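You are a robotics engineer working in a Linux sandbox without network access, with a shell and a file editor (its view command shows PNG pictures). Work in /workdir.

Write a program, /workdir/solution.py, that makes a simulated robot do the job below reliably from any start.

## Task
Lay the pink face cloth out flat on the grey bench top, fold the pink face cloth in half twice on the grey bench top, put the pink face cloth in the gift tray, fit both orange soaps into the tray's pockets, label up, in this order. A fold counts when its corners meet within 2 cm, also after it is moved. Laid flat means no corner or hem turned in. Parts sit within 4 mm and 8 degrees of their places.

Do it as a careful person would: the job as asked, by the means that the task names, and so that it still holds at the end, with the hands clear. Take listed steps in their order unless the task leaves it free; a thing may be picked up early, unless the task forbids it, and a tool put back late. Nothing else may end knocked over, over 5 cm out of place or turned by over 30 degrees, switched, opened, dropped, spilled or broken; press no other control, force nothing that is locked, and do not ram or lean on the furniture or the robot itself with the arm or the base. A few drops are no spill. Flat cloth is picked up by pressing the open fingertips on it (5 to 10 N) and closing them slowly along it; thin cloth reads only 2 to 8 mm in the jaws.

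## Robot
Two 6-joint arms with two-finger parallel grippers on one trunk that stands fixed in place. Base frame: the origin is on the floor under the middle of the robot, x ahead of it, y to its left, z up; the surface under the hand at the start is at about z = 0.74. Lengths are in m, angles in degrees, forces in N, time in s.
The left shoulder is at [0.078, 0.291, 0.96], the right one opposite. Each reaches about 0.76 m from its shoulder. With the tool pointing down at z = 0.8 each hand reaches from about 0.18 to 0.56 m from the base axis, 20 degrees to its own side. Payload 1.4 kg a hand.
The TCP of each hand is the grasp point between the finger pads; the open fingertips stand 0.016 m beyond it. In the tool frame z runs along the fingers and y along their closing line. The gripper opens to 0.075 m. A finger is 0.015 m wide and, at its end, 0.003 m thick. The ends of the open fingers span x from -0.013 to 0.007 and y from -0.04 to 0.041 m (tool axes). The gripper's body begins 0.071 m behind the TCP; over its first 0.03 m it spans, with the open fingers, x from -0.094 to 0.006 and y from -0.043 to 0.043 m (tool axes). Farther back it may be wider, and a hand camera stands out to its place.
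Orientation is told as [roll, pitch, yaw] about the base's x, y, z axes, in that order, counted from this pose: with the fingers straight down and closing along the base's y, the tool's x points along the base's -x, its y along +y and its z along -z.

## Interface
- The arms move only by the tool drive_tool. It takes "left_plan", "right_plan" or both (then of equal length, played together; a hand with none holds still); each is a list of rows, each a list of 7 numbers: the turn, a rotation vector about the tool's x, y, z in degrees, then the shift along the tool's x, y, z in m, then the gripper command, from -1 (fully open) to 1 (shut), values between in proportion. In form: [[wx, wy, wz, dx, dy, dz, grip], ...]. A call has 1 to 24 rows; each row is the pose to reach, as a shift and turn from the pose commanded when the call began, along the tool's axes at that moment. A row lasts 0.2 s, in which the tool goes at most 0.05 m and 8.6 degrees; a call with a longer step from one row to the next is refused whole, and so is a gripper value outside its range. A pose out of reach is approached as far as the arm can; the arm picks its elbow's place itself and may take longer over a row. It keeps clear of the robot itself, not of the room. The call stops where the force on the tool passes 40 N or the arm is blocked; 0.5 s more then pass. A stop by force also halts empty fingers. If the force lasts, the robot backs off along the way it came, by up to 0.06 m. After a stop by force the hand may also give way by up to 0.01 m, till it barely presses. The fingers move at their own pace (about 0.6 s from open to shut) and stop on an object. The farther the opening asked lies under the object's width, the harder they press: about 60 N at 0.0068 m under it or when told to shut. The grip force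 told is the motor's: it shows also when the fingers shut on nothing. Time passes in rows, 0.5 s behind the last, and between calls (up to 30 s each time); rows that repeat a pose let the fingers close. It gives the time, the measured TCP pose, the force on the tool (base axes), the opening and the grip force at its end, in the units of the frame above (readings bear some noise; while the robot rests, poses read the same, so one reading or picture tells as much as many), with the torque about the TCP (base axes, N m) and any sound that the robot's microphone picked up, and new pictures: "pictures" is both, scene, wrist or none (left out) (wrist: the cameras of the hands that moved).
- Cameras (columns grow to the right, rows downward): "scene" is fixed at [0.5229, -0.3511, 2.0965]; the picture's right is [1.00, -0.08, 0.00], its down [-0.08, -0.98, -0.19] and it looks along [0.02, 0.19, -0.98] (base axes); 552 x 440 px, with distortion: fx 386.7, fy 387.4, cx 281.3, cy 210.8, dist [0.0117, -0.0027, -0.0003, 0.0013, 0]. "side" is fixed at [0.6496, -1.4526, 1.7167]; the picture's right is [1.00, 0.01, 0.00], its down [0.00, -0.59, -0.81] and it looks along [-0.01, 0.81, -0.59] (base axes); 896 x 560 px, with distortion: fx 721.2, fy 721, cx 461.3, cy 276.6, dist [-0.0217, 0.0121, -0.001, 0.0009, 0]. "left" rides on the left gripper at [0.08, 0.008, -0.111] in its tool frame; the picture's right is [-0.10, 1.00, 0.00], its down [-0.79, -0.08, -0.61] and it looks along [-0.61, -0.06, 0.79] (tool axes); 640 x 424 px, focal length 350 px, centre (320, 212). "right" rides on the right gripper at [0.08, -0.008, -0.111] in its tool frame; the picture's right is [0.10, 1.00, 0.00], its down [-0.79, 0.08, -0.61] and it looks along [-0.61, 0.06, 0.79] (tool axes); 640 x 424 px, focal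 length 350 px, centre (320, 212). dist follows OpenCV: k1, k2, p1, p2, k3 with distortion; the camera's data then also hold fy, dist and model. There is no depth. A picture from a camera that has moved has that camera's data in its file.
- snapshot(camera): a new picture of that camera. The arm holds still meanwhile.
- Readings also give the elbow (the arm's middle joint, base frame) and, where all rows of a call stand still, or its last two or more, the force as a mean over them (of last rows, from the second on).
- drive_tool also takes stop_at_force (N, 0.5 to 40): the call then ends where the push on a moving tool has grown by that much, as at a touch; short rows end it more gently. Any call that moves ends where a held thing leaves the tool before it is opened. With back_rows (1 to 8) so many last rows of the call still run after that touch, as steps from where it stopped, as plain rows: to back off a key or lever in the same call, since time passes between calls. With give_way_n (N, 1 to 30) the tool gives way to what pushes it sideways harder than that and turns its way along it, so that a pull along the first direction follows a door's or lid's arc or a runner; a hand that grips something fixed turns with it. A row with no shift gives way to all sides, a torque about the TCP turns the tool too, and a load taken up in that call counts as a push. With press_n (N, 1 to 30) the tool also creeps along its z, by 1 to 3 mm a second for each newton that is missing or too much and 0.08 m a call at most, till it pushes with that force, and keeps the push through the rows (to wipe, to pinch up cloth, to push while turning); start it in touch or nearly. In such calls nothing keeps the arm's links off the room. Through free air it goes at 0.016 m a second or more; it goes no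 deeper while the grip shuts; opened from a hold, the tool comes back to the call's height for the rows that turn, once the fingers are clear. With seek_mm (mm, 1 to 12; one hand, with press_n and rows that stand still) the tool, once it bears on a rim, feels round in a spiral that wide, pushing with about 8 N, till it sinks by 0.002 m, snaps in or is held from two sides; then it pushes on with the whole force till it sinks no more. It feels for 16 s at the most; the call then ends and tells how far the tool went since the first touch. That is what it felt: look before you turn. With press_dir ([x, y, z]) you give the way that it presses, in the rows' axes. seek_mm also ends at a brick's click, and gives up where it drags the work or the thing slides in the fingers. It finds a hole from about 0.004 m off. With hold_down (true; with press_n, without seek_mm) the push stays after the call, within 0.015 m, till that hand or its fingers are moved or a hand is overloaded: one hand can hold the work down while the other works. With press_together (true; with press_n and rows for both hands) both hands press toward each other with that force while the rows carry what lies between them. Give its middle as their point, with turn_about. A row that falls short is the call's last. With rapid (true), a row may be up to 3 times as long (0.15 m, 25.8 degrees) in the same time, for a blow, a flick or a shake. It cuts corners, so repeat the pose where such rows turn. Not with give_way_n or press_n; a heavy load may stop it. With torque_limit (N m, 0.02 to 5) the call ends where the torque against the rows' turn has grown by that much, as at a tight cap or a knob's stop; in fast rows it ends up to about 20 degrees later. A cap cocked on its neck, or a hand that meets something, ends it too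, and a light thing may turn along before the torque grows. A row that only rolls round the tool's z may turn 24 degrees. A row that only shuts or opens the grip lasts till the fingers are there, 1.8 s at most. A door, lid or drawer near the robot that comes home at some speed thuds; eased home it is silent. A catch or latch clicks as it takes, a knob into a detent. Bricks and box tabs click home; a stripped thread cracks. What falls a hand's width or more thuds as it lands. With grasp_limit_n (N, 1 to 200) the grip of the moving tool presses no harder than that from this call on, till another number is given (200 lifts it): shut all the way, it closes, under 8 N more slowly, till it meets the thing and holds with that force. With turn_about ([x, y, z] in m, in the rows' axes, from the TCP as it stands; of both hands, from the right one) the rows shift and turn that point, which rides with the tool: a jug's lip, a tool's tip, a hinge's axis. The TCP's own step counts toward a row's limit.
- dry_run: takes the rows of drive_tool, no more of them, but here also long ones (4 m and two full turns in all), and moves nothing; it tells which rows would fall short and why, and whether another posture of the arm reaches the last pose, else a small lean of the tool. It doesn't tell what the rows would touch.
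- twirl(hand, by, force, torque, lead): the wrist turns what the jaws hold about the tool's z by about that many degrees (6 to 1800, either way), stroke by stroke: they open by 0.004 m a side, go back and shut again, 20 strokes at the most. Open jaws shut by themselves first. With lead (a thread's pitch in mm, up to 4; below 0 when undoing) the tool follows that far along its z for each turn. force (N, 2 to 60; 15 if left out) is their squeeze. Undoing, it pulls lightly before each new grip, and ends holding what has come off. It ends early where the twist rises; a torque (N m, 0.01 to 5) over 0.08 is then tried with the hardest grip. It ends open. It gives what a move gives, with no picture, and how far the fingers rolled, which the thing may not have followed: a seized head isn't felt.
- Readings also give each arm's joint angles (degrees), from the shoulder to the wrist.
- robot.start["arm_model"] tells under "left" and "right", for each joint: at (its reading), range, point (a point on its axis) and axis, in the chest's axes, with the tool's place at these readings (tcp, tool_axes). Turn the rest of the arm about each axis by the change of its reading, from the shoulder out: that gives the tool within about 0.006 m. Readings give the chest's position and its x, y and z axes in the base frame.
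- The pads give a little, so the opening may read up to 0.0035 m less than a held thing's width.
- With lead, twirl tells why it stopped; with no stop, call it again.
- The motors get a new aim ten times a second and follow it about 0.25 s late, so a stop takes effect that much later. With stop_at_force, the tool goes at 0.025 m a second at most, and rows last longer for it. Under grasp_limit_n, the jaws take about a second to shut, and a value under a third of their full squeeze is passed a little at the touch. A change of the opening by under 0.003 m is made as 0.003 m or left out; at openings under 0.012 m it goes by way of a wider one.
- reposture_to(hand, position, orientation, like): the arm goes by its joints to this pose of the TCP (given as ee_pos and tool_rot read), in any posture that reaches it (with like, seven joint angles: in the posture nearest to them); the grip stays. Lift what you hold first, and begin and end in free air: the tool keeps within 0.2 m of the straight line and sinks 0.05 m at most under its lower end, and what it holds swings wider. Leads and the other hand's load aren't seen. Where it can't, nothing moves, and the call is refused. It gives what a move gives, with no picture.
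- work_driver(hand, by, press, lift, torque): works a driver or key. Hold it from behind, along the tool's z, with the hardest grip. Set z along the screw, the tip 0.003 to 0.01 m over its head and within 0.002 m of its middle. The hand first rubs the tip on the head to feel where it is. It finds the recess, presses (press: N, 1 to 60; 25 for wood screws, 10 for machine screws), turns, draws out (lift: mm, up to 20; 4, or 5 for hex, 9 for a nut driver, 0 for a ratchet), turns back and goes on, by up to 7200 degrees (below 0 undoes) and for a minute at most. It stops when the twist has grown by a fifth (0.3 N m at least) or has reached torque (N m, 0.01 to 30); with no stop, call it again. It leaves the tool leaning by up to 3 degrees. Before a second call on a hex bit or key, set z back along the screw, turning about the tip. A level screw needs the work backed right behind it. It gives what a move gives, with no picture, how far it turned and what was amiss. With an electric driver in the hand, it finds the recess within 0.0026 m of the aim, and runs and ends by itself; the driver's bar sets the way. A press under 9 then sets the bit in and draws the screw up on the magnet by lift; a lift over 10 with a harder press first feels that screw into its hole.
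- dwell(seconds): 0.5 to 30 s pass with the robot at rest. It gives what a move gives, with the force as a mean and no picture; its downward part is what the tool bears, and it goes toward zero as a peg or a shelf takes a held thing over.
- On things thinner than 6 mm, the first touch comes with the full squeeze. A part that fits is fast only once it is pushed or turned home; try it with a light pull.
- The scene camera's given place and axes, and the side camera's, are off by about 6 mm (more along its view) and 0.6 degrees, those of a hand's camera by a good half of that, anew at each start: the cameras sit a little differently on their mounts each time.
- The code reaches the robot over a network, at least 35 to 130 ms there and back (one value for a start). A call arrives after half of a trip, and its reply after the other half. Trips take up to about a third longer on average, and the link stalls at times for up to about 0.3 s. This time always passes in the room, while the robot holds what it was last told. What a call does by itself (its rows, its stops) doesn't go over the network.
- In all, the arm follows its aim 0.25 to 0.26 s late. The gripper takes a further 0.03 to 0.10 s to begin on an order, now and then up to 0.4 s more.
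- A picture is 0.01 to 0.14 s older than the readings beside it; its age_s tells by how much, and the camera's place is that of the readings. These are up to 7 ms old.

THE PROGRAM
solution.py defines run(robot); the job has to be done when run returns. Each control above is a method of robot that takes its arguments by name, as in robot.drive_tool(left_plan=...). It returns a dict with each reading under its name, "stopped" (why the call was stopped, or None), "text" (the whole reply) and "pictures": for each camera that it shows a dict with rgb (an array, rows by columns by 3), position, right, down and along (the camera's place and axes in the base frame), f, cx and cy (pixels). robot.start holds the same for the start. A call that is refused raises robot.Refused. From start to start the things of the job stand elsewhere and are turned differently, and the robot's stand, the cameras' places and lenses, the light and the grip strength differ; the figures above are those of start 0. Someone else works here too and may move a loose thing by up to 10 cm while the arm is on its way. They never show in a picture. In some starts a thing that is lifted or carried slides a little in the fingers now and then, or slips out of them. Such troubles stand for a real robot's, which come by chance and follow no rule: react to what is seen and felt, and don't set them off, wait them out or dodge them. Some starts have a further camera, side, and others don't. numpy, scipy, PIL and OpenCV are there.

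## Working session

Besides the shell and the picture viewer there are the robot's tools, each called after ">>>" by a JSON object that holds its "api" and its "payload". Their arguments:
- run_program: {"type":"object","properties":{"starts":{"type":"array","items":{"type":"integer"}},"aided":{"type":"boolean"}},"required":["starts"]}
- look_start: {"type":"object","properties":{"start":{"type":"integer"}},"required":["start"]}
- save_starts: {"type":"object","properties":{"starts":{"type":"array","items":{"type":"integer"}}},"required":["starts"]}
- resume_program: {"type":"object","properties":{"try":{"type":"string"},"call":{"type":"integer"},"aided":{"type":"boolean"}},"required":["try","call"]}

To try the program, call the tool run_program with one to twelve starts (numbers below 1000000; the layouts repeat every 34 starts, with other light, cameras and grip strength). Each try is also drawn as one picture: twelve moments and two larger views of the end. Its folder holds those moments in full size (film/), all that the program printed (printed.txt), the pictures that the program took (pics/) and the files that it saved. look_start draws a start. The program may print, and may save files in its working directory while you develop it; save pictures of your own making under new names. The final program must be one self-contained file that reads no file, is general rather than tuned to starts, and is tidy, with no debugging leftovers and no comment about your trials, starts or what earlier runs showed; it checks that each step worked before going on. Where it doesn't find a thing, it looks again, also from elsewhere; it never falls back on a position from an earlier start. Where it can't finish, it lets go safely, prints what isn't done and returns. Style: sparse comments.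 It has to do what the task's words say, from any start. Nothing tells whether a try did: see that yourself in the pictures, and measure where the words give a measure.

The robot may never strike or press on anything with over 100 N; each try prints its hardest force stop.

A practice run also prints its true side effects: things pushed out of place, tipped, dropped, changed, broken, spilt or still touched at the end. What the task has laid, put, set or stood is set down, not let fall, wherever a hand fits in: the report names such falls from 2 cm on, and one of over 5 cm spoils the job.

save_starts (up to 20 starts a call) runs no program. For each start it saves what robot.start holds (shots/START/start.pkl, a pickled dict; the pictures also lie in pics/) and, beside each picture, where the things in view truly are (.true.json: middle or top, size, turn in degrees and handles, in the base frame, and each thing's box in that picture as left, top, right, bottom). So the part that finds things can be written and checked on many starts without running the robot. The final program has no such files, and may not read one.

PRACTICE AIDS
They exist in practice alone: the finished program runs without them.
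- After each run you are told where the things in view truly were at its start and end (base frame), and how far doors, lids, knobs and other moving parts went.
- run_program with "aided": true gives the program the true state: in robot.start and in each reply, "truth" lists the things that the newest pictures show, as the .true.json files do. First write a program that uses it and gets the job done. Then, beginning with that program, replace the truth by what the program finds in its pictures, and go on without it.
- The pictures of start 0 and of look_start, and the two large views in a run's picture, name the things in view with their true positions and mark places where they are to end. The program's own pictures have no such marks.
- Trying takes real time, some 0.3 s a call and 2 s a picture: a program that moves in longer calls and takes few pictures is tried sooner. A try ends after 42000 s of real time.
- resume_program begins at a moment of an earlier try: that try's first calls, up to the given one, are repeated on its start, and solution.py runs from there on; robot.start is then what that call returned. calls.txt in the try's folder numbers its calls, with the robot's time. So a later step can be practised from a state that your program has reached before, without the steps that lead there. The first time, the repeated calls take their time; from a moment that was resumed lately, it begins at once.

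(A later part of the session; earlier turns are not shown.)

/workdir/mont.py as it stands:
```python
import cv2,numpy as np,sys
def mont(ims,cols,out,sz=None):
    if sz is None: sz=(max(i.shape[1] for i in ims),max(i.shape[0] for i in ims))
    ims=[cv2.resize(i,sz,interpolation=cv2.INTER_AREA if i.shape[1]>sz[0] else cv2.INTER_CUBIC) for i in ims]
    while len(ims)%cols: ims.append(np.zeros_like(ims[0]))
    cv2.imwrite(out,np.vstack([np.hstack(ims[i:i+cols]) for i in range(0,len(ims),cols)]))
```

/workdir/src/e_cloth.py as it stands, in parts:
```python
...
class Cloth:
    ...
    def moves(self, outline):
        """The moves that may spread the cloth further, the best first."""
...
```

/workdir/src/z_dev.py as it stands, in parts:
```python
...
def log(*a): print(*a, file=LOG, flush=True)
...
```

>>> {"api": "run_program", "payload": {"starts": [877,879,885,886,888,890,892,894,895,897,898,900], "aided": true}}

```text
start 877: the program ran to its end; ended at 376 s after 274 calls; force stops 0; side effects: none; picture: runs/080_start877/film.png
truly, at the start (base frame, m): pink face cloth middle [0.587, 0.232, 0.757], its own corners [[0.579, 0.258, 0.743], [0.461, 0.209, 0.75], [0.521, 0.136, 0.751], [0.679, 0.175, 0.743]], 41% lying open; grey bench top top [0.545, -0.18, 0.74], turned -90.0 degrees; gift tray top [0.47, -0.244, 0.745], turned -113.0 degrees; wooden gift tray middle [0.458, -0.272, 0.756], turned -113.0 degrees; lemongrass guest soap middle [0.231, -0.26, 0.754], turned -83.0 degrees; lemongrass guest soap middle [0.241, -0.337, 0.754], turned -83.0 degrees; white soap tray middle [0.236, -0.299, 0.744], turned -83.0 degrees
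truly, at the end (base frame, m): pink face cloth middle [0.486, -0.251, 0.759], its own corners [[0.533, -0.322, 0.766], [0.517, -0.336, 0.759], [0.517, -0.338, 0.749], [0.523, -0.328, 0.748]], 26% lying open; grey bench top top [0.545, -0.18, 0.74], turned -90.0 degrees; gift tray top [0.47, -0.243, 0.745], turned -113.0 degrees; wooden gift tray middle [0.458, -0.272, 0.756], turned -113.0 degrees; lemongrass guest soap middle [0.462, -0.383, 0.771], turned 157.0 degrees; lemongrass guest soap middle [0.377, -0.346, 0.771], turned 157.0 degrees; white soap tray middle [0.236, -0.299, 0.744], turned -83.0 degrees

start 879: the program ran to its end; ended at 333 s after 236 calls; force stops 1, the hardest at 40 N; side effects: none; picture: runs/080_start879/film.png
truly, at the start (base frame, m): pink face cloth middle [0.549, 0.19, 0.758], its own corners [[0.549, 0.216, 0.742], [0.422, 0.211, 0.745], [0.452, 0.161, 0.76], [0.607, 0.104, 0.743]], 39% lying open; grey bench top top [0.545, -0.23, 0.74], turned -90.0 degrees; gift tray top [0.42, -0.467, 0.745], turned 90.0 degrees; wooden gift tray middle [0.42, -0.436, 0.756], turned 90.0 degrees; lemongrass guest soap middle [0.249, -0.308, 0.754], turned -114.0 degrees; lemongrass guest soap middle [0.217, -0.379, 0.754], turned -114.0 degrees; white soap tray middle [0.233, -0.344, 0.744], turned -114.0 degrees
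truly, at the end (base frame, m): pink face cloth middle [0.44, -0.472, 0.759], its own corners [[0.499, -0.53, 0.767], [0.486, -0.545, 0.758], [0.497, -0.546, 0.75], [0.5, -0.535, 0.749]], 27% lying open; grey bench top top [0.545, -0.23, 0.74], turned -90.0 degrees; gift tray top [0.42, -0.467, 0.745], turned 90.0 degrees; wooden gift tray middle [0.421, -0.436, 0.756], turned 90.0 degrees; lemongrass guest soap middle [0.376, -0.337, 0.771], turned 0.0 degrees; lemongrass guest soap middle [0.468, -0.337, 0.771], turned 0.0 degrees; white soap tray middle [0.233, -0.344, 0.744], turned -114.0 degrees

start 885: the program ran to its end; ended at 435 s after 281 calls; force stops 0; side effects: none; picture: runs/080_start885/film.png
truly, at the start (base frame, m): pink face cloth middle [0.524, 0.221, 0.757], its own corners [[0.512, 0.242, 0.743], [0.402, 0.179, 0.75], [0.48, 0.116, 0.748], [0.617, 0.178, 0.743]], 40% lying open; grey bench top top [0.545, -0.18, 0.74], turned -90.0 degrees; gift tray top [0.403, -0.285, 0.745], turned -84.0 degrees; wooden gift tray middle [0.406, -0.315, 0.756], turned -84.0 degrees; lemongrass guest soap middle [0.24, -0.281, 0.754], turned -90.0 degrees; lemongrass guest soap middle [0.24, -0.359, 0.754], turned -90.0 degrees; white soap tray middle [0.24, -0.32, 0.744], turned -90.0 degrees
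truly, at the end (base frame, m): pink face cloth middle [0.472, 0.203, 0.751], its own corners [[0.458, 0.032, 0.743], [0.384, 0.221, 0.745], [0.544, 0.353, 0.745], [0.34, 0.207, 0.75]], 50% lying open; grey bench top top [0.545, -0.18, 0.74], turned -90.0 degrees; gift tray top [0.403, -0.285, 0.745], turned -84.0 degrees; wooden gift tray middle [0.406, -0.315, 0.756], turned -84.0 degrees; lemongrass guest soap middle [0.24, -0.281, 0.754], turned -90.0 degrees; lemongrass guest soap middle [0.24, -0.359, 0.754], turned -90.0 degrees; white soap tray middle [0.24, -0.32, 0.744], turned -90.0 degrees

start 886: the program ran to its end; ended at 349 s after 234 calls; force stops 0; side effects: none; picture: runs/080_start886/film.png
truly, at the start (base frame, m): pink face cloth middle [0.692, 0.328, 0.758], its own corners [[0.685, 0.354, 0.743], [0.561, 0.329, 0.745], [0.607, 0.318, 0.764], [0.762, 0.249, 0.743]], 36% lying open; grey bench top top [0.595, -0.13, 0.74], turned -90.0 degrees; gift tray top [0.57, -0.204, 0.745], turned 169.0 degrees; wooden gift tray middle [0.54, -0.198, 0.756], turned 169.0 degrees; lemongrass guest soap middle [0.282, -0.236, 0.754], turned -97.0 degrees; lemongrass guest soap middle [0.273, -0.313, 0.754], turned -97.0 degrees; white soap tray middle [0.277, -0.274, 0.744], turned -97.0 degrees
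truly, at the end (base frame, m): pink face cloth middle [0.587, -0.21, 0.76], its own corners [[0.634, -0.285, 0.766], [0.635, -0.288, 0.756], [0.627, -0.289, 0.748], [0.626, -0.275, 0.748]], 26% lying open; grey bench top top [0.595, -0.13, 0.74], turned -90.0 degrees; gift tray top [0.57, -0.205, 0.745], turned 169.0 degrees; wooden gift tray middle [0.54, -0.199, 0.756], turned 169.0 degrees; lemongrass guest soap middle [0.451, -0.135, 0.771], turned -101.0 degrees; lemongrass guest soap middle [0.433, -0.224, 0.771], turned -101.0 degrees; white soap tray middle [0.278, -0.274, 0.744], turned -97.0 degrees

start 888: the program ran to its end; ended at 349 s after 250 calls; force stops 0; side effects: none; picture: runs/080_start888/film.png
truly, at the start (base frame, m): pink face cloth middle [0.625, 0.208, 0.755], its own corners [[0.624, 0.241, 0.742], [0.502, 0.246, 0.746], [0.527, 0.112, 0.743], [0.686, 0.118, 0.743]], 48% lying open; grey bench top top [0.545, -0.18, 0.74], turned -90.0 degrees; gift tray top [0.438, -0.208, 0.745], turned -79.0 degrees; wooden gift tray middle [0.444, -0.238, 0.756], turned -79.0 degrees; lemongrass guest soap middle [0.237, -0.267, 0.754], turned -87.0 degrees; lemongrass guest soap middle [0.24, -0.345, 0.754], turned -87.0 degrees; white soap tray middle [0.239, -0.306, 0.744], turned -87.0 degrees
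truly, at the end (base frame, m): pink face cloth middle [0.439, -0.206, 0.76], its own corners [[0.518, -0.242, 0.766], [0.515, -0.259, 0.757], [0.518, -0.257, 0.748], [0.504, -0.251, 0.748]], 26% lying open; grey bench top top [0.545, -0.18, 0.74], turned -90.0 degrees; gift tray top [0.438, -0.208, 0.745], turned -79.0 degrees; wooden gift tray middle [0.444, -0.239, 0.756], turned -79.0 degrees; lemongrass guest soap middle [0.509, -0.328, 0.771], turned -169.0 degrees; lemongrass guest soap middle [0.418, -0.346, 0.771], turned -169.0 degrees; white soap tray middle [0.239, -0.306, 0.744], turned -87.0 degrees

start 890: the program ran to its end; ended at 334 s after 256 calls; force stops 0; side effects: none; picture: runs/080_start890/film.png
truly, at the start (base frame, m): pink face cloth middle [0.563, 0.284, 0.758], its own corners [[0.553, 0.309, 0.742], [0.437, 0.252, 0.745], [0.486, 0.219, 0.762], [0.647, 0.232, 0.743]], 38% lying open; grey bench top top [0.545, -0.18, 0.74], turned -90.0 degrees; gift tray top [0.489, -0.25, 0.745], turned -167.0 degrees; wooden gift tray middle [0.459, -0.257, 0.756], turned -167.0 degrees; lemongrass guest soap middle [0.235, -0.226, 0.754], turned -102.0 degrees; lemongrass guest soap middle [0.219, -0.302, 0.754], turned -102.0 degrees; white soap tray middle [0.227, -0.264, 0.744], turned -102.0 degrees
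truly, at the end (base frame, m): pink face cloth middle [0.5, -0.25, 0.759], its own corners [[0.575, -0.282, 0.766], [0.575, -0.297, 0.755], [0.576, -0.296, 0.748], [0.572, -0.285, 0.748]], 26% lying open; grey bench top top [0.545, -0.18, 0.74], turned -90.0 degrees; gift tray top [0.489, -0.25, 0.745], turned -166.0 degrees; wooden gift tray middle [0.459, -0.257, 0.756], turned -166.0 degrees; lemongrass guest soap middle [0.373, -0.325, 0.771], turned -76.0 degrees; lemongrass guest soap middle [0.351, -0.235, 0.771], turned -76.0 degrees; white soap tray middle [0.227, -0.264, 0.744], turned -102.0 degrees

start 892: the program ran to its end; ended at 352 s after 256 calls; force stops 0; side effects: none; picture: runs/080_start892/film.png
truly, at the start (base frame, m): pink face cloth middle [0.598, 0.228, 0.756], its own corners [[0.598, 0.267, 0.743], [0.469, 0.212, 0.75], [0.531, 0.127, 0.745], [0.693, 0.175, 0.744]], 43% lying open; grey bench top top [0.545, -0.18, 0.74], turned -90.0 degrees; gift tray top [0.481, -0.342, 0.745], turned 159.0 degrees; wooden gift tray middle [0.452, -0.33, 0.756], turned 159.0 degrees; lemongrass guest soap middle [0.235, -0.284, 0.754], turned -98.0 degrees; lemongrass guest soap middle [0.224, -0.362, 0.754], turned -98.0 degrees; white soap tray middle [0.23, -0.323, 0.744], turned -98.0 degrees
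truly, at the end (base frame, m): pink face cloth middle [0.496, -0.353, 0.759], its own corners [[0.534, -0.428, 0.767], [0.524, -0.438, 0.757], [0.529, -0.439, 0.749], [0.537, -0.429, 0.748]], 27% lying open; grey bench top top [0.545, -0.18, 0.74], turned -90.0 degrees; gift tray top [0.481, -0.341, 0.745], turned 159.0 degrees; wooden gift tray middle [0.453, -0.33, 0.756], turned 159.0 degrees; lemongrass guest soap middle [0.343, -0.337, 0.771], turned -111.0 degrees; lemongrass guest soap middle [0.377, -0.251, 0.771], turned -112.0 degrees; white soap tray middle [0.23, -0.323, 0.744], turned -98.0 degrees

start 894: the program ran to its end; ended at 377 s after 258 calls; force stops 0; side effects: none; picture: runs/080_start894/film.png
truly, at the start (base frame, m): pink face cloth middle [0.613, 0.449, 0.758], its own corners [[0.604, 0.473, 0.743], [0.485, 0.457, 0.745], [0.521, 0.416, 0.761], [0.678, 0.367, 0.743]], 39% lying open; grey bench top top [0.595, -0.03, 0.74], turned -90.0 degrees; gift tray top [0.557, -0.184, 0.745], turned -140.0 degrees; wooden gift tray middle [0.534, -0.204, 0.756], turned -140.0 degrees; lemongrass guest soap middle [0.284, -0.128, 0.754], turned -98.0 degrees; lemongrass guest soap middle [0.274, -0.206, 0.754], turned -98.0 degrees; white soap tray middle [0.279, -0.167, 0.744], turned -98.0 degrees
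truly, at the end (base frame, m): pink face cloth middle [0.57, -0.198, 0.761], its own corners [[0.568, -0.284, 0.766], [0.56, -0.287, 0.76], [0.559, -0.288, 0.748], [0.57, -0.275, 0.748]], 26% lying open; grey bench top top [0.595, -0.03, 0.74], turned -90.0 degrees; gift tray top [0.557, -0.184, 0.745], turned -140.0 degrees; wooden gift tray middle [0.533, -0.203, 0.756], turned -140.0 degrees; lemongrass guest soap middle [0.487, -0.303, 0.771], turned -50.0 degrees; lemongrass guest soap middle [0.428, -0.232, 0.771], turned -50.0 degrees; white soap tray middle [0.279, -0.167, 0.744], turned -98.0 degrees

start 895: the program ran to its end; ended at 333 s after 230 calls; force stops 0; side effects: none; picture: runs/080_start895/film.png
truly, at the start (base frame, m): pink face cloth middle [0.587, 0.236, 0.757], its own corners [[0.582, 0.262, 0.743], [0.458, 0.246, 0.749], [0.508, 0.158, 0.747], [0.655, 0.157, 0.743]], 40% lying open; grey bench top top [0.595, -0.18, 0.74], turned -90.0 degrees; gift tray top [0.488, -0.293, 0.745], turned -78.0 degrees; wooden gift tray middle [0.495, -0.323, 0.756], turned -78.0 degrees; lemongrass guest soap middle [0.3, -0.281, 0.754], turned -99.0 degrees; lemongrass guest soap middle [0.289, -0.358, 0.754], turned -99.0 degrees; white soap tray middle [0.295, -0.319, 0.744], turned -99.0 degrees
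truly, at the end (base frame, m): pink face cloth middle [0.493, -0.306, 0.759], its own corners [[0.452, -0.379, 0.768], [0.437, -0.378, 0.757], [0.436, -0.375, 0.748], [0.447, -0.377, 0.748]], 26% lying open; grey bench top top [0.595, -0.18, 0.74], turned -90.0 degrees; gift tray top [0.488, -0.293, 0.745], turned -78.0 degrees; wooden gift tray middle [0.494, -0.324, 0.756], turned -78.0 degrees; lemongrass guest soap middle [0.56, -0.412, 0.771], turned 12.0 degrees; lemongrass guest soap middle [0.47, -0.431, 0.771], turned -168.0 degrees; white soap tray middle [0.295, -0.319, 0.744], turned -99.0 degrees

start 897: the program ran to its end; ended at 328 s after 235 calls; force stops 0; side effects: none; picture: runs/080_start897/film.png
truly, at the start (base frame, m): pink face cloth middle [0.622, 0.338, 0.757], its own corners [[0.614, 0.366, 0.743], [0.495, 0.32, 0.747], [0.549, 0.249, 0.746], [0.71, 0.28, 0.743]], 41% lying open; grey bench top top [0.645, -0.13, 0.74], turned -90.0 degrees; gift tray top [0.522, -0.146, 0.745], turned -79.0 degrees; wooden gift tray middle [0.527, -0.176, 0.756], turned -79.0 degrees; lemongrass guest soap middle [0.336, -0.181, 0.754], turned -106.0 degrees; lemongrass guest soap middle [0.314, -0.256, 0.754], turned -106.0 degrees; white soap tray middle [0.325, -0.219, 0.744], turned -106.0 degrees
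truly, at the end (base frame, m): pink face cloth middle [0.52, -0.167, 0.761], its own corners [[0.472, -0.23, 0.77], [0.459, -0.231, 0.758], [0.466, -0.242, 0.751], [0.471, -0.235, 0.748]], 26% lying open; grey bench top top [0.645, -0.13, 0.74], turned -90.0 degrees; gift tray top [0.521, -0.146, 0.745], turned -80.0 degrees; wooden gift tray middle [0.526, -0.177, 0.756], turned -80.0 degrees; lemongrass guest soap middle [0.5, -0.284, 0.771], turned -170.0 degrees; lemongrass guest soap middle [0.59, -0.267, 0.771], turned -169.0 degrees; white soap tray middle [0.325, -0.219, 0.744], turned -106.0 degrees

start 898: the program ran to its end; ended at 328 s after 229 calls; force stops 0; side effects: none; picture: runs/080_start898/film.png
truly, at the start (base frame, m): pink face cloth middle [0.64, 0.214, 0.755], its own corners [[0.641, 0.245, 0.742], [0.519, 0.257, 0.746], [0.534, 0.127, 0.743], [0.698, 0.119, 0.743]], 48% lying open; grey bench top top [0.645, -0.23, 0.74], turned -90.0 degrees; gift tray top [0.6, -0.412, 0.745], turned 135.0 degrees; wooden gift tray middle [0.578, -0.39, 0.756], turned 135.0 degrees; lemongrass guest soap middle [0.33, -0.295, 0.754], turned -91.0 degrees; lemongrass guest soap middle [0.328, -0.373, 0.754], turned -91.0 degrees; white soap tray middle [0.329, -0.334, 0.744], turned -91.0 degrees
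truly, at the end (base frame, m): pink face cloth middle [0.609, -0.42, 0.761], its own corners [[0.602, -0.501, 0.768], [0.608, -0.512, 0.761], [0.6, -0.511, 0.748], [0.607, -0.499, 0.748]], 26% lying open; grey bench top top [0.645, -0.23, 0.74], turned -90.0 degrees; gift tray top [0.599, -0.413, 0.745], turned 135.0 degrees; wooden gift tray middle [0.577, -0.391, 0.756], turned 135.0 degrees; lemongrass guest soap middle [0.539, -0.288, 0.771], turned -135.0 degrees; lemongrass guest soap middle [0.475, -0.353, 0.771], turned -135.0 degrees; white soap tray middle [0.329, -0.334, 0.744], turned -91.0 degrees

start 900: the program ran to its end; ended at 336 s after 240 calls; force stops 1, the hardest at 40 N; side effects: none; picture: runs/080_start900/film.png
truly, at the start (base frame, m): pink face cloth middle [0.574, 0.228, 0.759], its own corners [[0.565, 0.249, 0.743], [0.452, 0.186, 0.745], [0.502, 0.161, 0.762], [0.665, 0.179, 0.744]], 36% lying open; grey bench top top [0.595, -0.23, 0.74], turned -90.0 degrees; gift tray top [0.531, -0.44, 0.745], turned -158.0 degrees; wooden gift tray middle [0.502, -0.452, 0.756], turned -158.0 degrees; lemongrass guest soap middle [0.29, -0.331, 0.754], turned -90.0 degrees; lemongrass guest soap middle [0.29, -0.409, 0.754], turned -90.0 degrees; white soap tray middle [0.29, -0.37, 0.744], turned -90.0 degrees
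truly, at the end (base frame, m): pink face cloth middle [0.542, -0.456, 0.761], its own corners [[0.498, -0.53, 0.77], [0.488, -0.522, 0.766], [0.487, -0.528, 0.748], [0.505, -0.529, 0.748]], 26% lying open; grey bench top top [0.595, -0.23, 0.74], turned -90.0 degrees; gift tray top [0.53, -0.44, 0.745], turned -158.0 degrees; wooden gift tray middle [0.501, -0.452, 0.756], turned -158.0 degrees; lemongrass guest soap middle [0.392, -0.446, 0.771], turned -68.0 degrees; lemongrass guest soap middle [0.426, -0.532, 0.771], turned -69.0 degrees; white soap tray middle [0.29, -0.37, 0.744], turned -90.0 degrees
```

```bash
cd /workdir && python3 q.py 080; for d in runs/080_start*; do echo -n "${d: -3} "; grep -E "^ST (prepat|patted)" $d/log.txt | sed -E 's/ST (prepat|patted)[12] //; s/ A \[.*//; s/, /,/g' | tr '\n' '|'; echo; done; grep -E "^(LOOK|LAY|PULL|SHAKE|FOLD|STOW|NOTE|END)" runs/080_start885/log.txt | cut -c1-75 | head -60;  grep -h -B2 -A1 "stopped in" runs/080_start{879,900}/log.txt | cut -c1-160
```

```text
080_877 f1   0 -13   6 -15 |f2 -11   1  -9   3   5   2 m16 |d  -1   1  -1   0   4  -8 M22 |held  -1  -1 -11   2  -9  -1 w10.2 ez9 ar0.269 2:thin 0.0054
080_879 f1  -2 -14  -1 -12 |f2 -12   2 -11  11   1  10 m16 |d   1   2   1   3   4  -9 M20 |held   1  -3  -4   7  -8   3 w11.1 ez5 ar0.287 1:stopped in r W:again
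080_885 f1  |f2  -:doubled -:doubled -:SHAKE left [
080_886 f1   1 -14   6 -15 |f2 -13  -2 -12  -2  -8   5 m13 |d   0  -2   1 -10   0 -15 M16 |held  -2  -2  -8  -2 -20   4 w9.5 ez4 ar0.263
080_888 f1  13  -8   3  -7 |f2  -8 -11  -7  -5   8  -6 m17 |d  -1  -2  -3  -4  -2  -9 M17 |held  -7  -7 -15  -2 -13  -4 w11.5 ez9 ar0.270
080_890 f1   0 -15   4 -13 |f2 -14   2 -12   6   2   6 m17 |d   3  -3   0  -6   0 -10 M15 |held  -1  -3  -6   0  -8   5 w11.0 ez10 ar0.273 -:level right  -:stopped in r 1:again 2:again W:again
080_892 f1  -1 -12   2 -13 |f2 -12   2 -13  12  -2  11 m17 |d   0   2   1  -2   2  -9 M15 |held  -1   1  -5   9 -11  11 w10.9 ez2 ar0.271
080_894 f1  -2 -16  10 -18 |f2 -16   2 -14   3  -6   5 m16 |d  -1  -5  -2  -7  -2 -11 M17 |held   1  -2 -15   7  -9   2 w10.8 ez8 ar0.259 -:doubled
080_895 f1  -1 -14  11 -16 |f2 -13   2 -11  -2   1   3 m14 |d   3   3   1   3   4  -5 M16 |held  -8   3 -16   1 -20   5 w10.4 ez4 ar0.262
080_897 f1   4 -11  10 -14 |f2 -10  -4 -15   4  -3  12 m17 |d   4  -2   4   2   5  -7 M13 |held  -6  -3 -12   6 -23  12 w11.2 ez4 ar0.265 1:again
080_898 f1  -1 -15  15 -18 |f2 -14  -3  -9  -6  -7  10 m17 |d   1   0   0  -4   2  -8 M13 |held  -5  -2 -25  -6 -20   5 w9.9 ez1 ar0.260
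080_900 f1  -3 -19  -1 -17 |f2 -17   6 -13  10  -8   7 m18 |d   0   1   0   1   1  -6 M18 |held   0   4 -19  15 -15   6 w9.5 ez4 ar0.278 1:stopped in r
f1   [0.7, -13.7, 5.9, -14.4] [4.3, 2.7, 4.9, 3.0]
f2   [-12.7, -0.3, -11.5, 3.1, -1.5, 5.9] [2.5, 4.3, 2.3, 6.0, 5.2, 4.9]
d    [0.8, -0.5, 0.2, -2.2, 1.6, -8.8] [1.7, 2.4, 1.7, 4.2, 2.3, 2.6]
fin  [-11.9, -0.7, -11.3, 0.9, 0.1, -2.9] [3.1, 5.6, 1.9, 8.5, 5.9, 5.7]
bed  [-78.5, 70.5, -85.9, 56.5] [7.5, 4.4, 8.9, 9.9]
fin CD [-11.4   3.8] [5.1 6.5] CB [0.6 1.6] [2.4 6.1] ok 10 of 12
877 B-A[-1,-13] C-D[4,-15] z [3,14,17,3]|B-A[0,-13] C-D[6,-15] z [3,10,16,3]|B[-11,1] C[-9,3] D[6,2] max=17 z [3,9,24,22]|B[-11,1] C[-9,3] D[5,2] max=16 z [3,9,24,23]|
879 B-A[-4,-14] C-D[-7,-11] z [3,17,12,3]|B-A[-2,-14] C-D[-1,-12] z [3,14,15,3]|B[-13,4] C[-10,13] D[2,12] max=17 z [3,12,22,24]|B[-12,3] C[-11,11] D[1,10] max=16 z [3,12,21,23]|
885 
886 B-A[0,-14] C-D[3,-15] z [3,13,14,6]|B-A[1,-14] C-D[6,-15] z [3,12,14,6]|B[-14,-1] C[-12,-1] D[-7,7] max=14 z [3,10,19,25]|B[-13,-1] C[-12,-1] D[-8,5] max=13 z [3,10,18,25]|
888 B-A[13,-8] C-D[-8,-5] z [3,9,9,3]|B-A[13,-8] C-D[3,-7] z [3,8,11,3]|B[-7,-11] C[-7,-4] D[8,-5] max=16 z [3,6,24,23]|B[-8,-11] C[-8,-5] D[7,-6] max=17 z [3,7,23,23]|
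890 B-A[-1,-16] C-D[5,-13] z [3,12,17,3]|B-A[0,-15] C-D[4,-13] z [3,10,17,3]|B[-14,1] C[-12,6] D[4,8] max=19 z [3,8,23,23]|B[-14,2] C[-12,6] D[3,6] max=17 z [3,8,22,23]|
892 B-A[-2,-12] C-D[2,-14] z [3,17,17,3]|B-A[-1,-12] C-D[2,-13] z [3,14,16,3]|B[-12,1] C[-12,12] D[-1,13] max=17 z [3,10,21,23]|B[-12,2] C[-13,12] D[-2,11] max=17 z [3,10,20,23]|
894 B-A[-2,-16] C-D[8,-19] z [3,14,16,3]|B-A[-2,-16] C-D[10,-18] z [3,12,11,3]|B[-15,2] C[-13,3] D[-4,7] max=15 z [3,8,21,27]|B[-16,2] C[-14,3] D[-6,5] max=16 z [3,8,19,24]|
895 B-A[-2,-14] C-D[11,-15] z [3,14,17,3]|B-A[-1,-14] C-D[11,-16] z [3,13,17,3]|B[-13,4] C[-11,-1] D[4,5] max=17 z [3,9,18,29]|B[-13,3] C[-11,-1] D[1,3] max=14 z [3,9,17,23]|
897 B-A[3,-11] C-D[-8,-10] z [3,11,9,3]|B-A[4,-11] C-D[10,-14] z [3,9,9,3]|B[-10,-3] C[-14,5] D[-2,15] max=20 z [3,6,21,24]|B[-10,-4] C[-15,4] D[-3,12] max=17 z [3,7,19,23]|
898 B-A[0,-14] C-D[15,-18] z [3,10,10,3]|B-A[-1,-15] C-D[15,-18] z [3,9,10,3]|B[-15,-3] C[-9,-5] D[-6,12] max=18 z [3,7,18,26]|B[-14,-3] C[-9,-6] D[-7,10] max=17 z [3,7,17,23]|
900 B-A[-4,-19] C-D[-5,-17] z [3,16,19,3]|B-A[-3,-19] C-D[-1,-17] z [3,11,16,3]|B[-17,6] C[-14,10] D[-8,7] max=18 z [3,7,16,24]|B[-17,7] C[-13,10] D[-8,7] max=18 z [3,8,15,24]|
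LOOK t=3/3 area=0.42 angles=[113, 132, 97, 80] open=0.4 top=0.791 oc=[[0.51
PULL left [0.407 0.201] [0.31 0.03]
LOOK t=25/45 area=0.81 angles=[96, 112, 105] open=0.78 top=0.782 oc=[[0.402
LAY edge [0.56 0.02] [0.31 0.02]
LOOK t=25/46 area=0.81 angles=[96, 112, 105] open=0.78 top=0.782 oc=[[0.402
LAY edge [0.56 0.02] [0.31 0.02]
LOOK t=25/47 area=0.81 angles=[96, 112, 105] open=0.78 top=0.782 oc=[[0.402
PULL left [0.311 0.024] [0.28 0.27]
LOOK t=50/88 area=0.59 angles=[92, 77, 98, 97] open=0.58 top=0.768 oc=[[0.3
LAY edge [0.28 0.29] [0.39 0.05]
NOTE doubled
LOOK t=81/143 area=0.59 angles=[98, 102, 97, 98] open=0.58 top=0.787 oc=[[0
LAY edge [0.26 0.23] [0.39 0.05]
LOOK t=116/208 area=0.77 angles=[99, 96, 122, 75] open=0.76 top=0.776 oc=[[
LAY edge [0.56 0.09] [0.32 0.02]
NOTE doubled
LOOK t=140/252 area=0.78 angles=[70, 98, 94, 119] open=0.78 top=0.769 oc=[[
SHAKE left [0.475 0.31 ] False
LOOK t=176/318 area=0.41 angles=[128, 115, 42, 103] open=0.41 top=0.785 oc=
PULL left [0.278 0.185] [0.28 0.27]
LOOK t=196/352 area=0.41 angles=[131, 117, 40, 104] open=0.41 top=0.784 oc=
PULL left [0.435 0.092] [0.31 0.03]
LOOK t=218/403 area=0.40 angles=[122, 101, 42, 63] open=0.4 top=0.786 oc=[[
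PULL left [0.474 0.152] [0.55 0.32]
LOOK t=246/468 area=0.41 angles=[141, 70, 47, 93] open=0.41 top=0.785 oc=[[
PULL left [0.482 0.123] [0.31 0.03]
LOOK t=270/510 area=0.44 angles=[133, 100, 44, 65] open=0.43 top=0.788 oc=[
PULL left [0.298 0.038] [0.28 0.27]
LOOK t=300/554 area=0.41 angles=[94, 52, 66] open=0.41 top=0.79 oc=[[0.475,
PULL left [0.416 0.091] [0.31 0.03]
LOOK t=329/602 area=0.45 angles=[126, 99, 55, 88] open=0.45 top=0.785 oc=[[
PULL left [0.284 0.274] [0.55 0.32]
LOOK t=354/634 area=0.47 angles=[96, 37, 92] open=0.47 top=0.788 oc=[[0.524
PULL left [0.353 0.238] [0.28 0.19]
LOOK t=378/671 area=0.53 angles=[95, 131, 94, 88] open=0.54 top=0.776 oc=[[
PULL left [0.278 0.194] [0.31 0.03]
LOOK t=403/705 area=0.49 angles=[59, 92, 134, 125, 91] open=0.5 top=0.779 o
PULL left [0.354 0.27 ] [0.55 0.32]
LOOK t=435/757 area=0.50 angles=[91, 129, 124, 95, 138, 61] open=0.5 top=0.
END 434.7  tray [0.406, -0.315] -84.0
  sight left [1. 0.] [-10.  20.] 0.95
  sight right [-1.  1.] [-7. 34.] 0.98
  | ['stopped in row 3 (left hand): the force on the tool passed its limit at 40 N (the readings are from after the stop); the commanded pose is now the measure
  touch   t=82 l p=[0.296 0.282 0.757] e=[0. 0. 0.] rot=[ 11. -14. -90.] F=[0. 1. 7.] w=0.0478 ff=0.1
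--
  sight left [-4.  1.] [16.  6.] 0.96
  sight right [-2. -3.] [10. 26.] 0.96
  | ['stopped in row 3 (left hand): the force on the tool passed its limit at 40 N (the readings are from after the stop); the commanded pose is now the measure
  touch   t=80 l p=[0.328 0.271 0.758] e=[0. 0. 0.] rot=[ 12. -14. -92.] F=[0. 2. 7.] w=0.0475 ff=0.1
```

```bash
cd /workdir && for d in 080_start879 080_start900 079_start863 080_start886; do echo $d; sed -n '/^FOLD1/,/^BITE right/p' runs/$d/log.txt | grep -v "sight\|carry" | cut -c1-150; done; grep -n -i -B2 -A1 "stop" runs/080_start879/calls.txt | cut -c1-400 | head; grep -l "stopped in" runs/0[67]*/log.txt | while read f; do awk -v f=$f '/^(FOLD1|FOLD2|STOW|LAY|PULL|SHAKE|PLAN)/{p=$1} /stopped in/{match($0,/row [0-9]+ \([a-z]+/); s=substr($0,RSTART,RLENGTH); getline; print f,p,s,substr($0,1,90)}' $f; done | cut -c6-150
```

```text
080_start879
FOLD1
  | ['stopped in row 3 (left hand): the force on the tool passed its limit at 40 N (the readings are from after the stop); the commanded pose is now t
  touch   t=82 l p=[0.296 0.282 0.757] e=[0. 0. 0.] rot=[ 11. -14. -90.] F=[0. 1. 7.] w=0.0478 ff=0.1
  touch   t=82 r p=[0.308 0.061 0.767] e=[0. 0. 0.] rot=[-11. -17.  96.] F=[2. 1. 7.] w=0.0483 ff=0.0
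  level left -2.2 -5.3
  level right 2.5 5.6
  touch   t=86 l p=[0.305 0.282 0.756] e=[-1.   0.1  3.8] rot=[ -2. -14. -87.] F=[-2. -2. 12.] w=0.0475 ff=0.0
  touch   t=86 r p=[0.32  0.065 0.765] e=[ 2.5 -1.8  2.6] rot=[  2. -18.  91.] F=[-0.  0.  8.] w=0.0483 ff=0.0
  gauge l in=-3.2 side=2.2 level=3.2
  gauge r in=3.8 side=0.8 level=1.5
  LEVEL l layers=1 bench=-2.8 step=2.3 trim=-2.0
  LEVEL r layers=1 bench=8.1 step=1.2 trim=-3.4
  pinch   t=89 l p=[0.32  0.282 0.753] e=[-5.1 -0.5  1.5] rot=[  8. -14. -89.] F=[-6. -0. 14.] w=0.0043 ff=52.0
  pinch   t=89 r p=[0.331 0.067 0.764] e=[-10.5   1.    1.8] rot=[ -6. -18.  94.] F=[-6. -5.  9.] w=0.0049 ff=13.9
BITE left 33 -20 0.0043
BITE right 40 23 0.0049
080_start900
FOLD1
  | ['stopped in row 3 (left hand): the force on the tool passed its limit at 40 N (the readings are from after the stop); the commanded pose is now t
  touch   t=80 l p=[0.328 0.271 0.758] e=[0. 0. 0.] rot=[ 12. -14. -92.] F=[0. 2. 7.] w=0.0475 ff=0.1
  touch   t=80 r p=[0.327 0.048 0.767] e=[0. 0. 0.] rot=[-11. -17.  94.] F=[3. 3. 6.] w=0.0484 ff=0.0
  level left -0.7 -4.1
  level right 1.7 5.3
  touch   t=84 l p=[0.336 0.273 0.757] e=[1.6 2.8 3.6] rot=[ -2. -13. -89.] F=[-2. -1. 10.] w=0.0475 ff=0.0
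  touch   t=84 r p=[0.333 0.051 0.764] e=[-2.1 -2.   1.8] rot=[  3. -17.  90.] F=[-2. -1.  9.] w=0.0484 ff=0.0
  gauge l in=-1.5 side=2.0 level=3.1
  gauge r in=-0.9 side=0.9 level=0.7
  LEVEL l layers=1 bench=-1.6 step=2.2 trim=-2.2
  LEVEL r layers=1 bench=7.8 step=0.3 trim=-4.5
  pinch   t=87 l p=[0.356 0.273 0.755] e=[ 0.  -0.6  2.3] rot=[  9. -14. -92.] F=[-5. -1. 11.] w=0.004 ff=53.8
  pinch   t=87 r p=[0.344 0.052 0.763] e=[-10.1  -0.    1.5] rot=[ -5. -18.  93.] F=[-7. -5.  9.] w=0.0046 ff=18.1
BITE left 34 -20 0.004
BITE right 35 23 0.0046
079_start863
FOLD1
  | ['stopped in row 3 (left hand): the force on the tool passed its limit at 40 N (the readings are from after the stop); the commanded pose is now t
  touch   t=85 l p=[0.297 0.275 0.761] e=[0. 0. 0.] rot=[ 11. -13. -92.] F=[1. 1. 7.] w=0.0484 ff=0.0
  touch   t=85 r p=[0.301 0.047 0.763] e=[0. 0. 0.] rot=[-12. -13.  93.] F=[2. 2. 1.] w=0.0479 ff=0.0
  level left -2.7 -1.5
  level right -3.6 0.3
  touch   t=88 l p=[0.306 0.275 0.759] e=[-0.7  0.2  2.8] rot=[ -3. -14. -89.] F=[-1. -0. 11.] w=0.0482 ff=0.2
  touch   t=88 r p=[0.308 0.053 0.76 ] e=[ 1.2 -0.6  2.6] rot=[  2. -14.  90.] F=[-1.  0.  7.] w=0.0479 ff=0.1
  gauge l in=-4.7 side=2.3 level=2.0
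  gauge r in=2.3 side=-1.7 level=2.1
  LEVEL l layers=1 bench=1.0 step=1.1 trim=-3.4
  LEVEL r layers=1 bench=2.8 step=1.3 trim=-3.2
  pinch   t=91 l p=[0.317 0.275 0.757] e=[-9.8  0.1  1.8] rot=[  6. -14. -91.] F=[-6.  1. 16.] w=0.0038 ff=53.8
  pinch   t=91 r p=[0.324 0.052 0.759] e=[-5.2 -1.2  2.1] rot=[ -7. -14.  92.] F=[-5. -6.  9.] w=0.0041 ff=54.4
BITE left 31 -19 0.0038
BITE right 39 21 0.0041
080_start886
FOLD1
  touch   t=93 l p=[0.297 0.247 0.762] e=[-11.1   3.8   2.4] rot=[ 10. -13. -92.] F=[-2.  2. 17.] w=0.0476 ff=0.0
  touch   t=93 r p=[0.3   0.027 0.765] e=[-4.1 -5.2 -3.4] rot=[-11. -13.  92.] F=[1. 0. 7.] w=0.0476 ff=0.1
  level left 1.8 0.6
  level right -4.6 2.3
  touch   t=96 l p=[0.31  0.244 0.761] e=[-1.4  0.6  3.1] rot=[ -3. -14. -90.] F=[-3. -1. 12.] w=0.0474 ff=0.0
  touch   t=96 r p=[0.307 0.03  0.763] e=[-0.3 -2.3  3.4] rot=[  2. -14.  89.] F=[-2. -1.  9.] w=0.0476 ff=0.1
  gauge l in=-4.8 side=-3.4 level=2.3
  gauge r in=2.5 side=-4.4 level=2.7
  LEVEL l layers=1 bench=3.1 step=1.5 trim=-3.0
  LEVEL r layers=1 bench=4.8 step=1.8 trim=-2.6
  pinch   t=99 l p=[0.323 0.245 0.76 ] e=[-7.6  0.9  2.8] rot=[  6. -14. -92.] F=[-7.  1. 16.] w=0.0038 ff=49.7
  pinch   t=99 r p=[0.319 0.03  0.762] e=[-8.2 -0.2  2.9] rot=[ -6. -14.  91.] F=[-6. -5. 11.] w=0.006 ff=17.2
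BITE left 31 -25 0.0038
BITE right 39 18 0.006
061_start716/log.txt LAY row 5 (right   pinch   t=65 l p=[0.281 0.29  0.756] e=[ 0.3 -2.4  1. ] rot=[-1.  4.  8.] F=[ 1. -1.  9.
062_start693/log.txt PULL row 3 (left   carry   t=52 l p=[0.507 0.133 0.794] e=[0. 0. 0.] rot=[ -0.   0. -72.] F=[ 0.  1. -0.] w
063_start686/log.txt FOLD1 row 3 (left   touch   t=144 l p=[0.311 0.278 0.757] e=[0. 0. 0.] rot=[ 12. -13. -91.] F=[-1.  2.  8.] 
063_start704/log.txt FOLD1 row 3 (left   touch   t=134 l p=[0.288 0.329 0.762] e=[0. 0. 0.] rot=[ 13. -14. -87.] F=[ 0. -1. 11.] 
063_start705/log.txt STOW row 15 (right   pinch   t=417 r p=[0.341 0.03  0.76 ] e=[  4.7 -28.5   6.4] rot=[32. -8.  3.] F=[ -6. -1
063_start705/log.txt STOW row 1 (right ST held B[-97, 76] C[-93, 73] D[-86, 68] max=111 z [10, 3, 8, 18] A [433, -100] top 34 t=4
065_start342/log.txt PULL row 7 (left   pinch   t=382 l p=[0.378 0.113 0.761] e=[5.  2.  4.1] rot=[  2.   0. -60.] F=[ 1. -0. 11
068_start709/log.txt PLAN row 5 (right SURVEY 301.9 [ 0.42  -0.435  0.774] 89 [array([ 0.26 , -0.288,  0.754])] {'rough': 1.08, '
068_start713/log.txt LAY row 8 (left   pinch   t=48 l p=[0.289 0.195 0.758] e=[-1.2  0.9  1.5] rot=[ 0.  0. 21.] F=[-3.  1. 14.
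075_start792/log.txt PULL row 3 (left   carry   t=21 l p=[0.473 0.434 0.798] e=[0. 0. 0.] rot=[ 0. -4. 12.] F=[-3. -0.  0.] w=0.
075_start795/log.txt FOLD1 row 3 (left   touch   t=105 l p=[0.321 0.283 0.761] e=[0. 0. 0.] rot=[ 12. -14. -88.] F=[1. 2. 9.] w=0
079_start863/log.txt FOLD1 row 3 (left   touch   t=85 l p=[0.297 0.275 0.761] e=[0. 0. 0.] rot=[ 11. -13. -92.] F=[1. 1. 7.] w=0.
```

```bash
cd /workdir && cat > sp1.py <<'E'
import glob,re,sys,collections
L=collections.defaultdict(list)
for f in sorted(glob.glob('runs/0[5-9]*_start*/log.txt')):
    name=f.split('/')[1]; n=int(name.split('start')[1]); 
    if int(name[:3])<54: continue
    t=0;moves='';done=False;first=None
    for l in open(f):
        m=re.match(r'LOOK t=(\d+).*area=([\d.]+)',l)
        if m:
            t=int(m[1]); first=first if first is not None else t
        if l.startswith(('PULL','LAY','SHAKE')): moves+=l[0]
        if l.startswith('FOLD1'): done=True;break
    if first is not None and first<20: L[n%34].append(f"{t}{'' if done else '!'}{'S'*moves.count('S')}")
for k in sorted(L): print(k,*L[k])
E
python3 sp1.py; for f in runs/07[0-6]*/calls.txt; do [ -f ${f%calls.txt}log.txt ] || echo -n "$(echo $f | cut -c6-17):$(tail -1 $f | grep -oE '[0-9]+\.[0-9]+' | head -1) "; done
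```

```text
1 392S 96 63 100 100 103 100 240! 139 99 81 74 104 435!S
2 77 107 76 92 95 88 88 75 65 68 72 95 91 81 81
4 70 78 73 73 63 78 80 62 68 73 58 73 72
6 84 78 82 89 90 86 129 82 87 92 87 81 72
8 68 67 98 73 66 67 66 66 69 63 61 66 68
10 91 102 124 102 93 116 88 109 91 98 135
11 57 74 87 70 68 59 82 76
12 119
13 74 101 71 128 102 99 94 101 74 78
14 74 66 65 60 67 64 63 62 69 69
15 102
16 76 67 73 68 60 151 111 62 68
17 99
18 422!SSS
19 96
20 76 76 71 68 62 79 64 64 85 68 67 78
21 76
22 158
23 71 70 88 77 109 74 77 89 84
24 122
25 95
26 167
27 74 70 61 80 73 80 74 75 80 74
28 97
29 76 64 101 69 73 69
30 77
31 103
32 86
33 71
076_start228:529.6 076_start229:316.0 076_start230:1376.9 076_start231:289.6 076_start232:857.7 076_start233:309.2 076_start234:328.5 076_start235:398.0 076_start236:316.9 076_start237:1034.1 076_start238:297.2 076_start239:2226.0 
```

```bash
cd /workdir && python3 - <<'E'
import glob,cv2,numpy as np
from mont import mont
fs=sorted(glob.glob('runs/080_start885/pics/*_scene.png')); ims=[]
for f in fs:
    im=cv2.imread(f); im=cv2.resize(im[20:230,150:400],(300,252),interpolation=cv2.INTER_CUBIC); cv2.putText(im,f.split('/')[-1][:3],(3,20),0,0.7,(0,0,255),2); ims.append(im)
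mont(ims[:15],5,'v/m0.png',(260,218))
E
```

```text
(no output)
```

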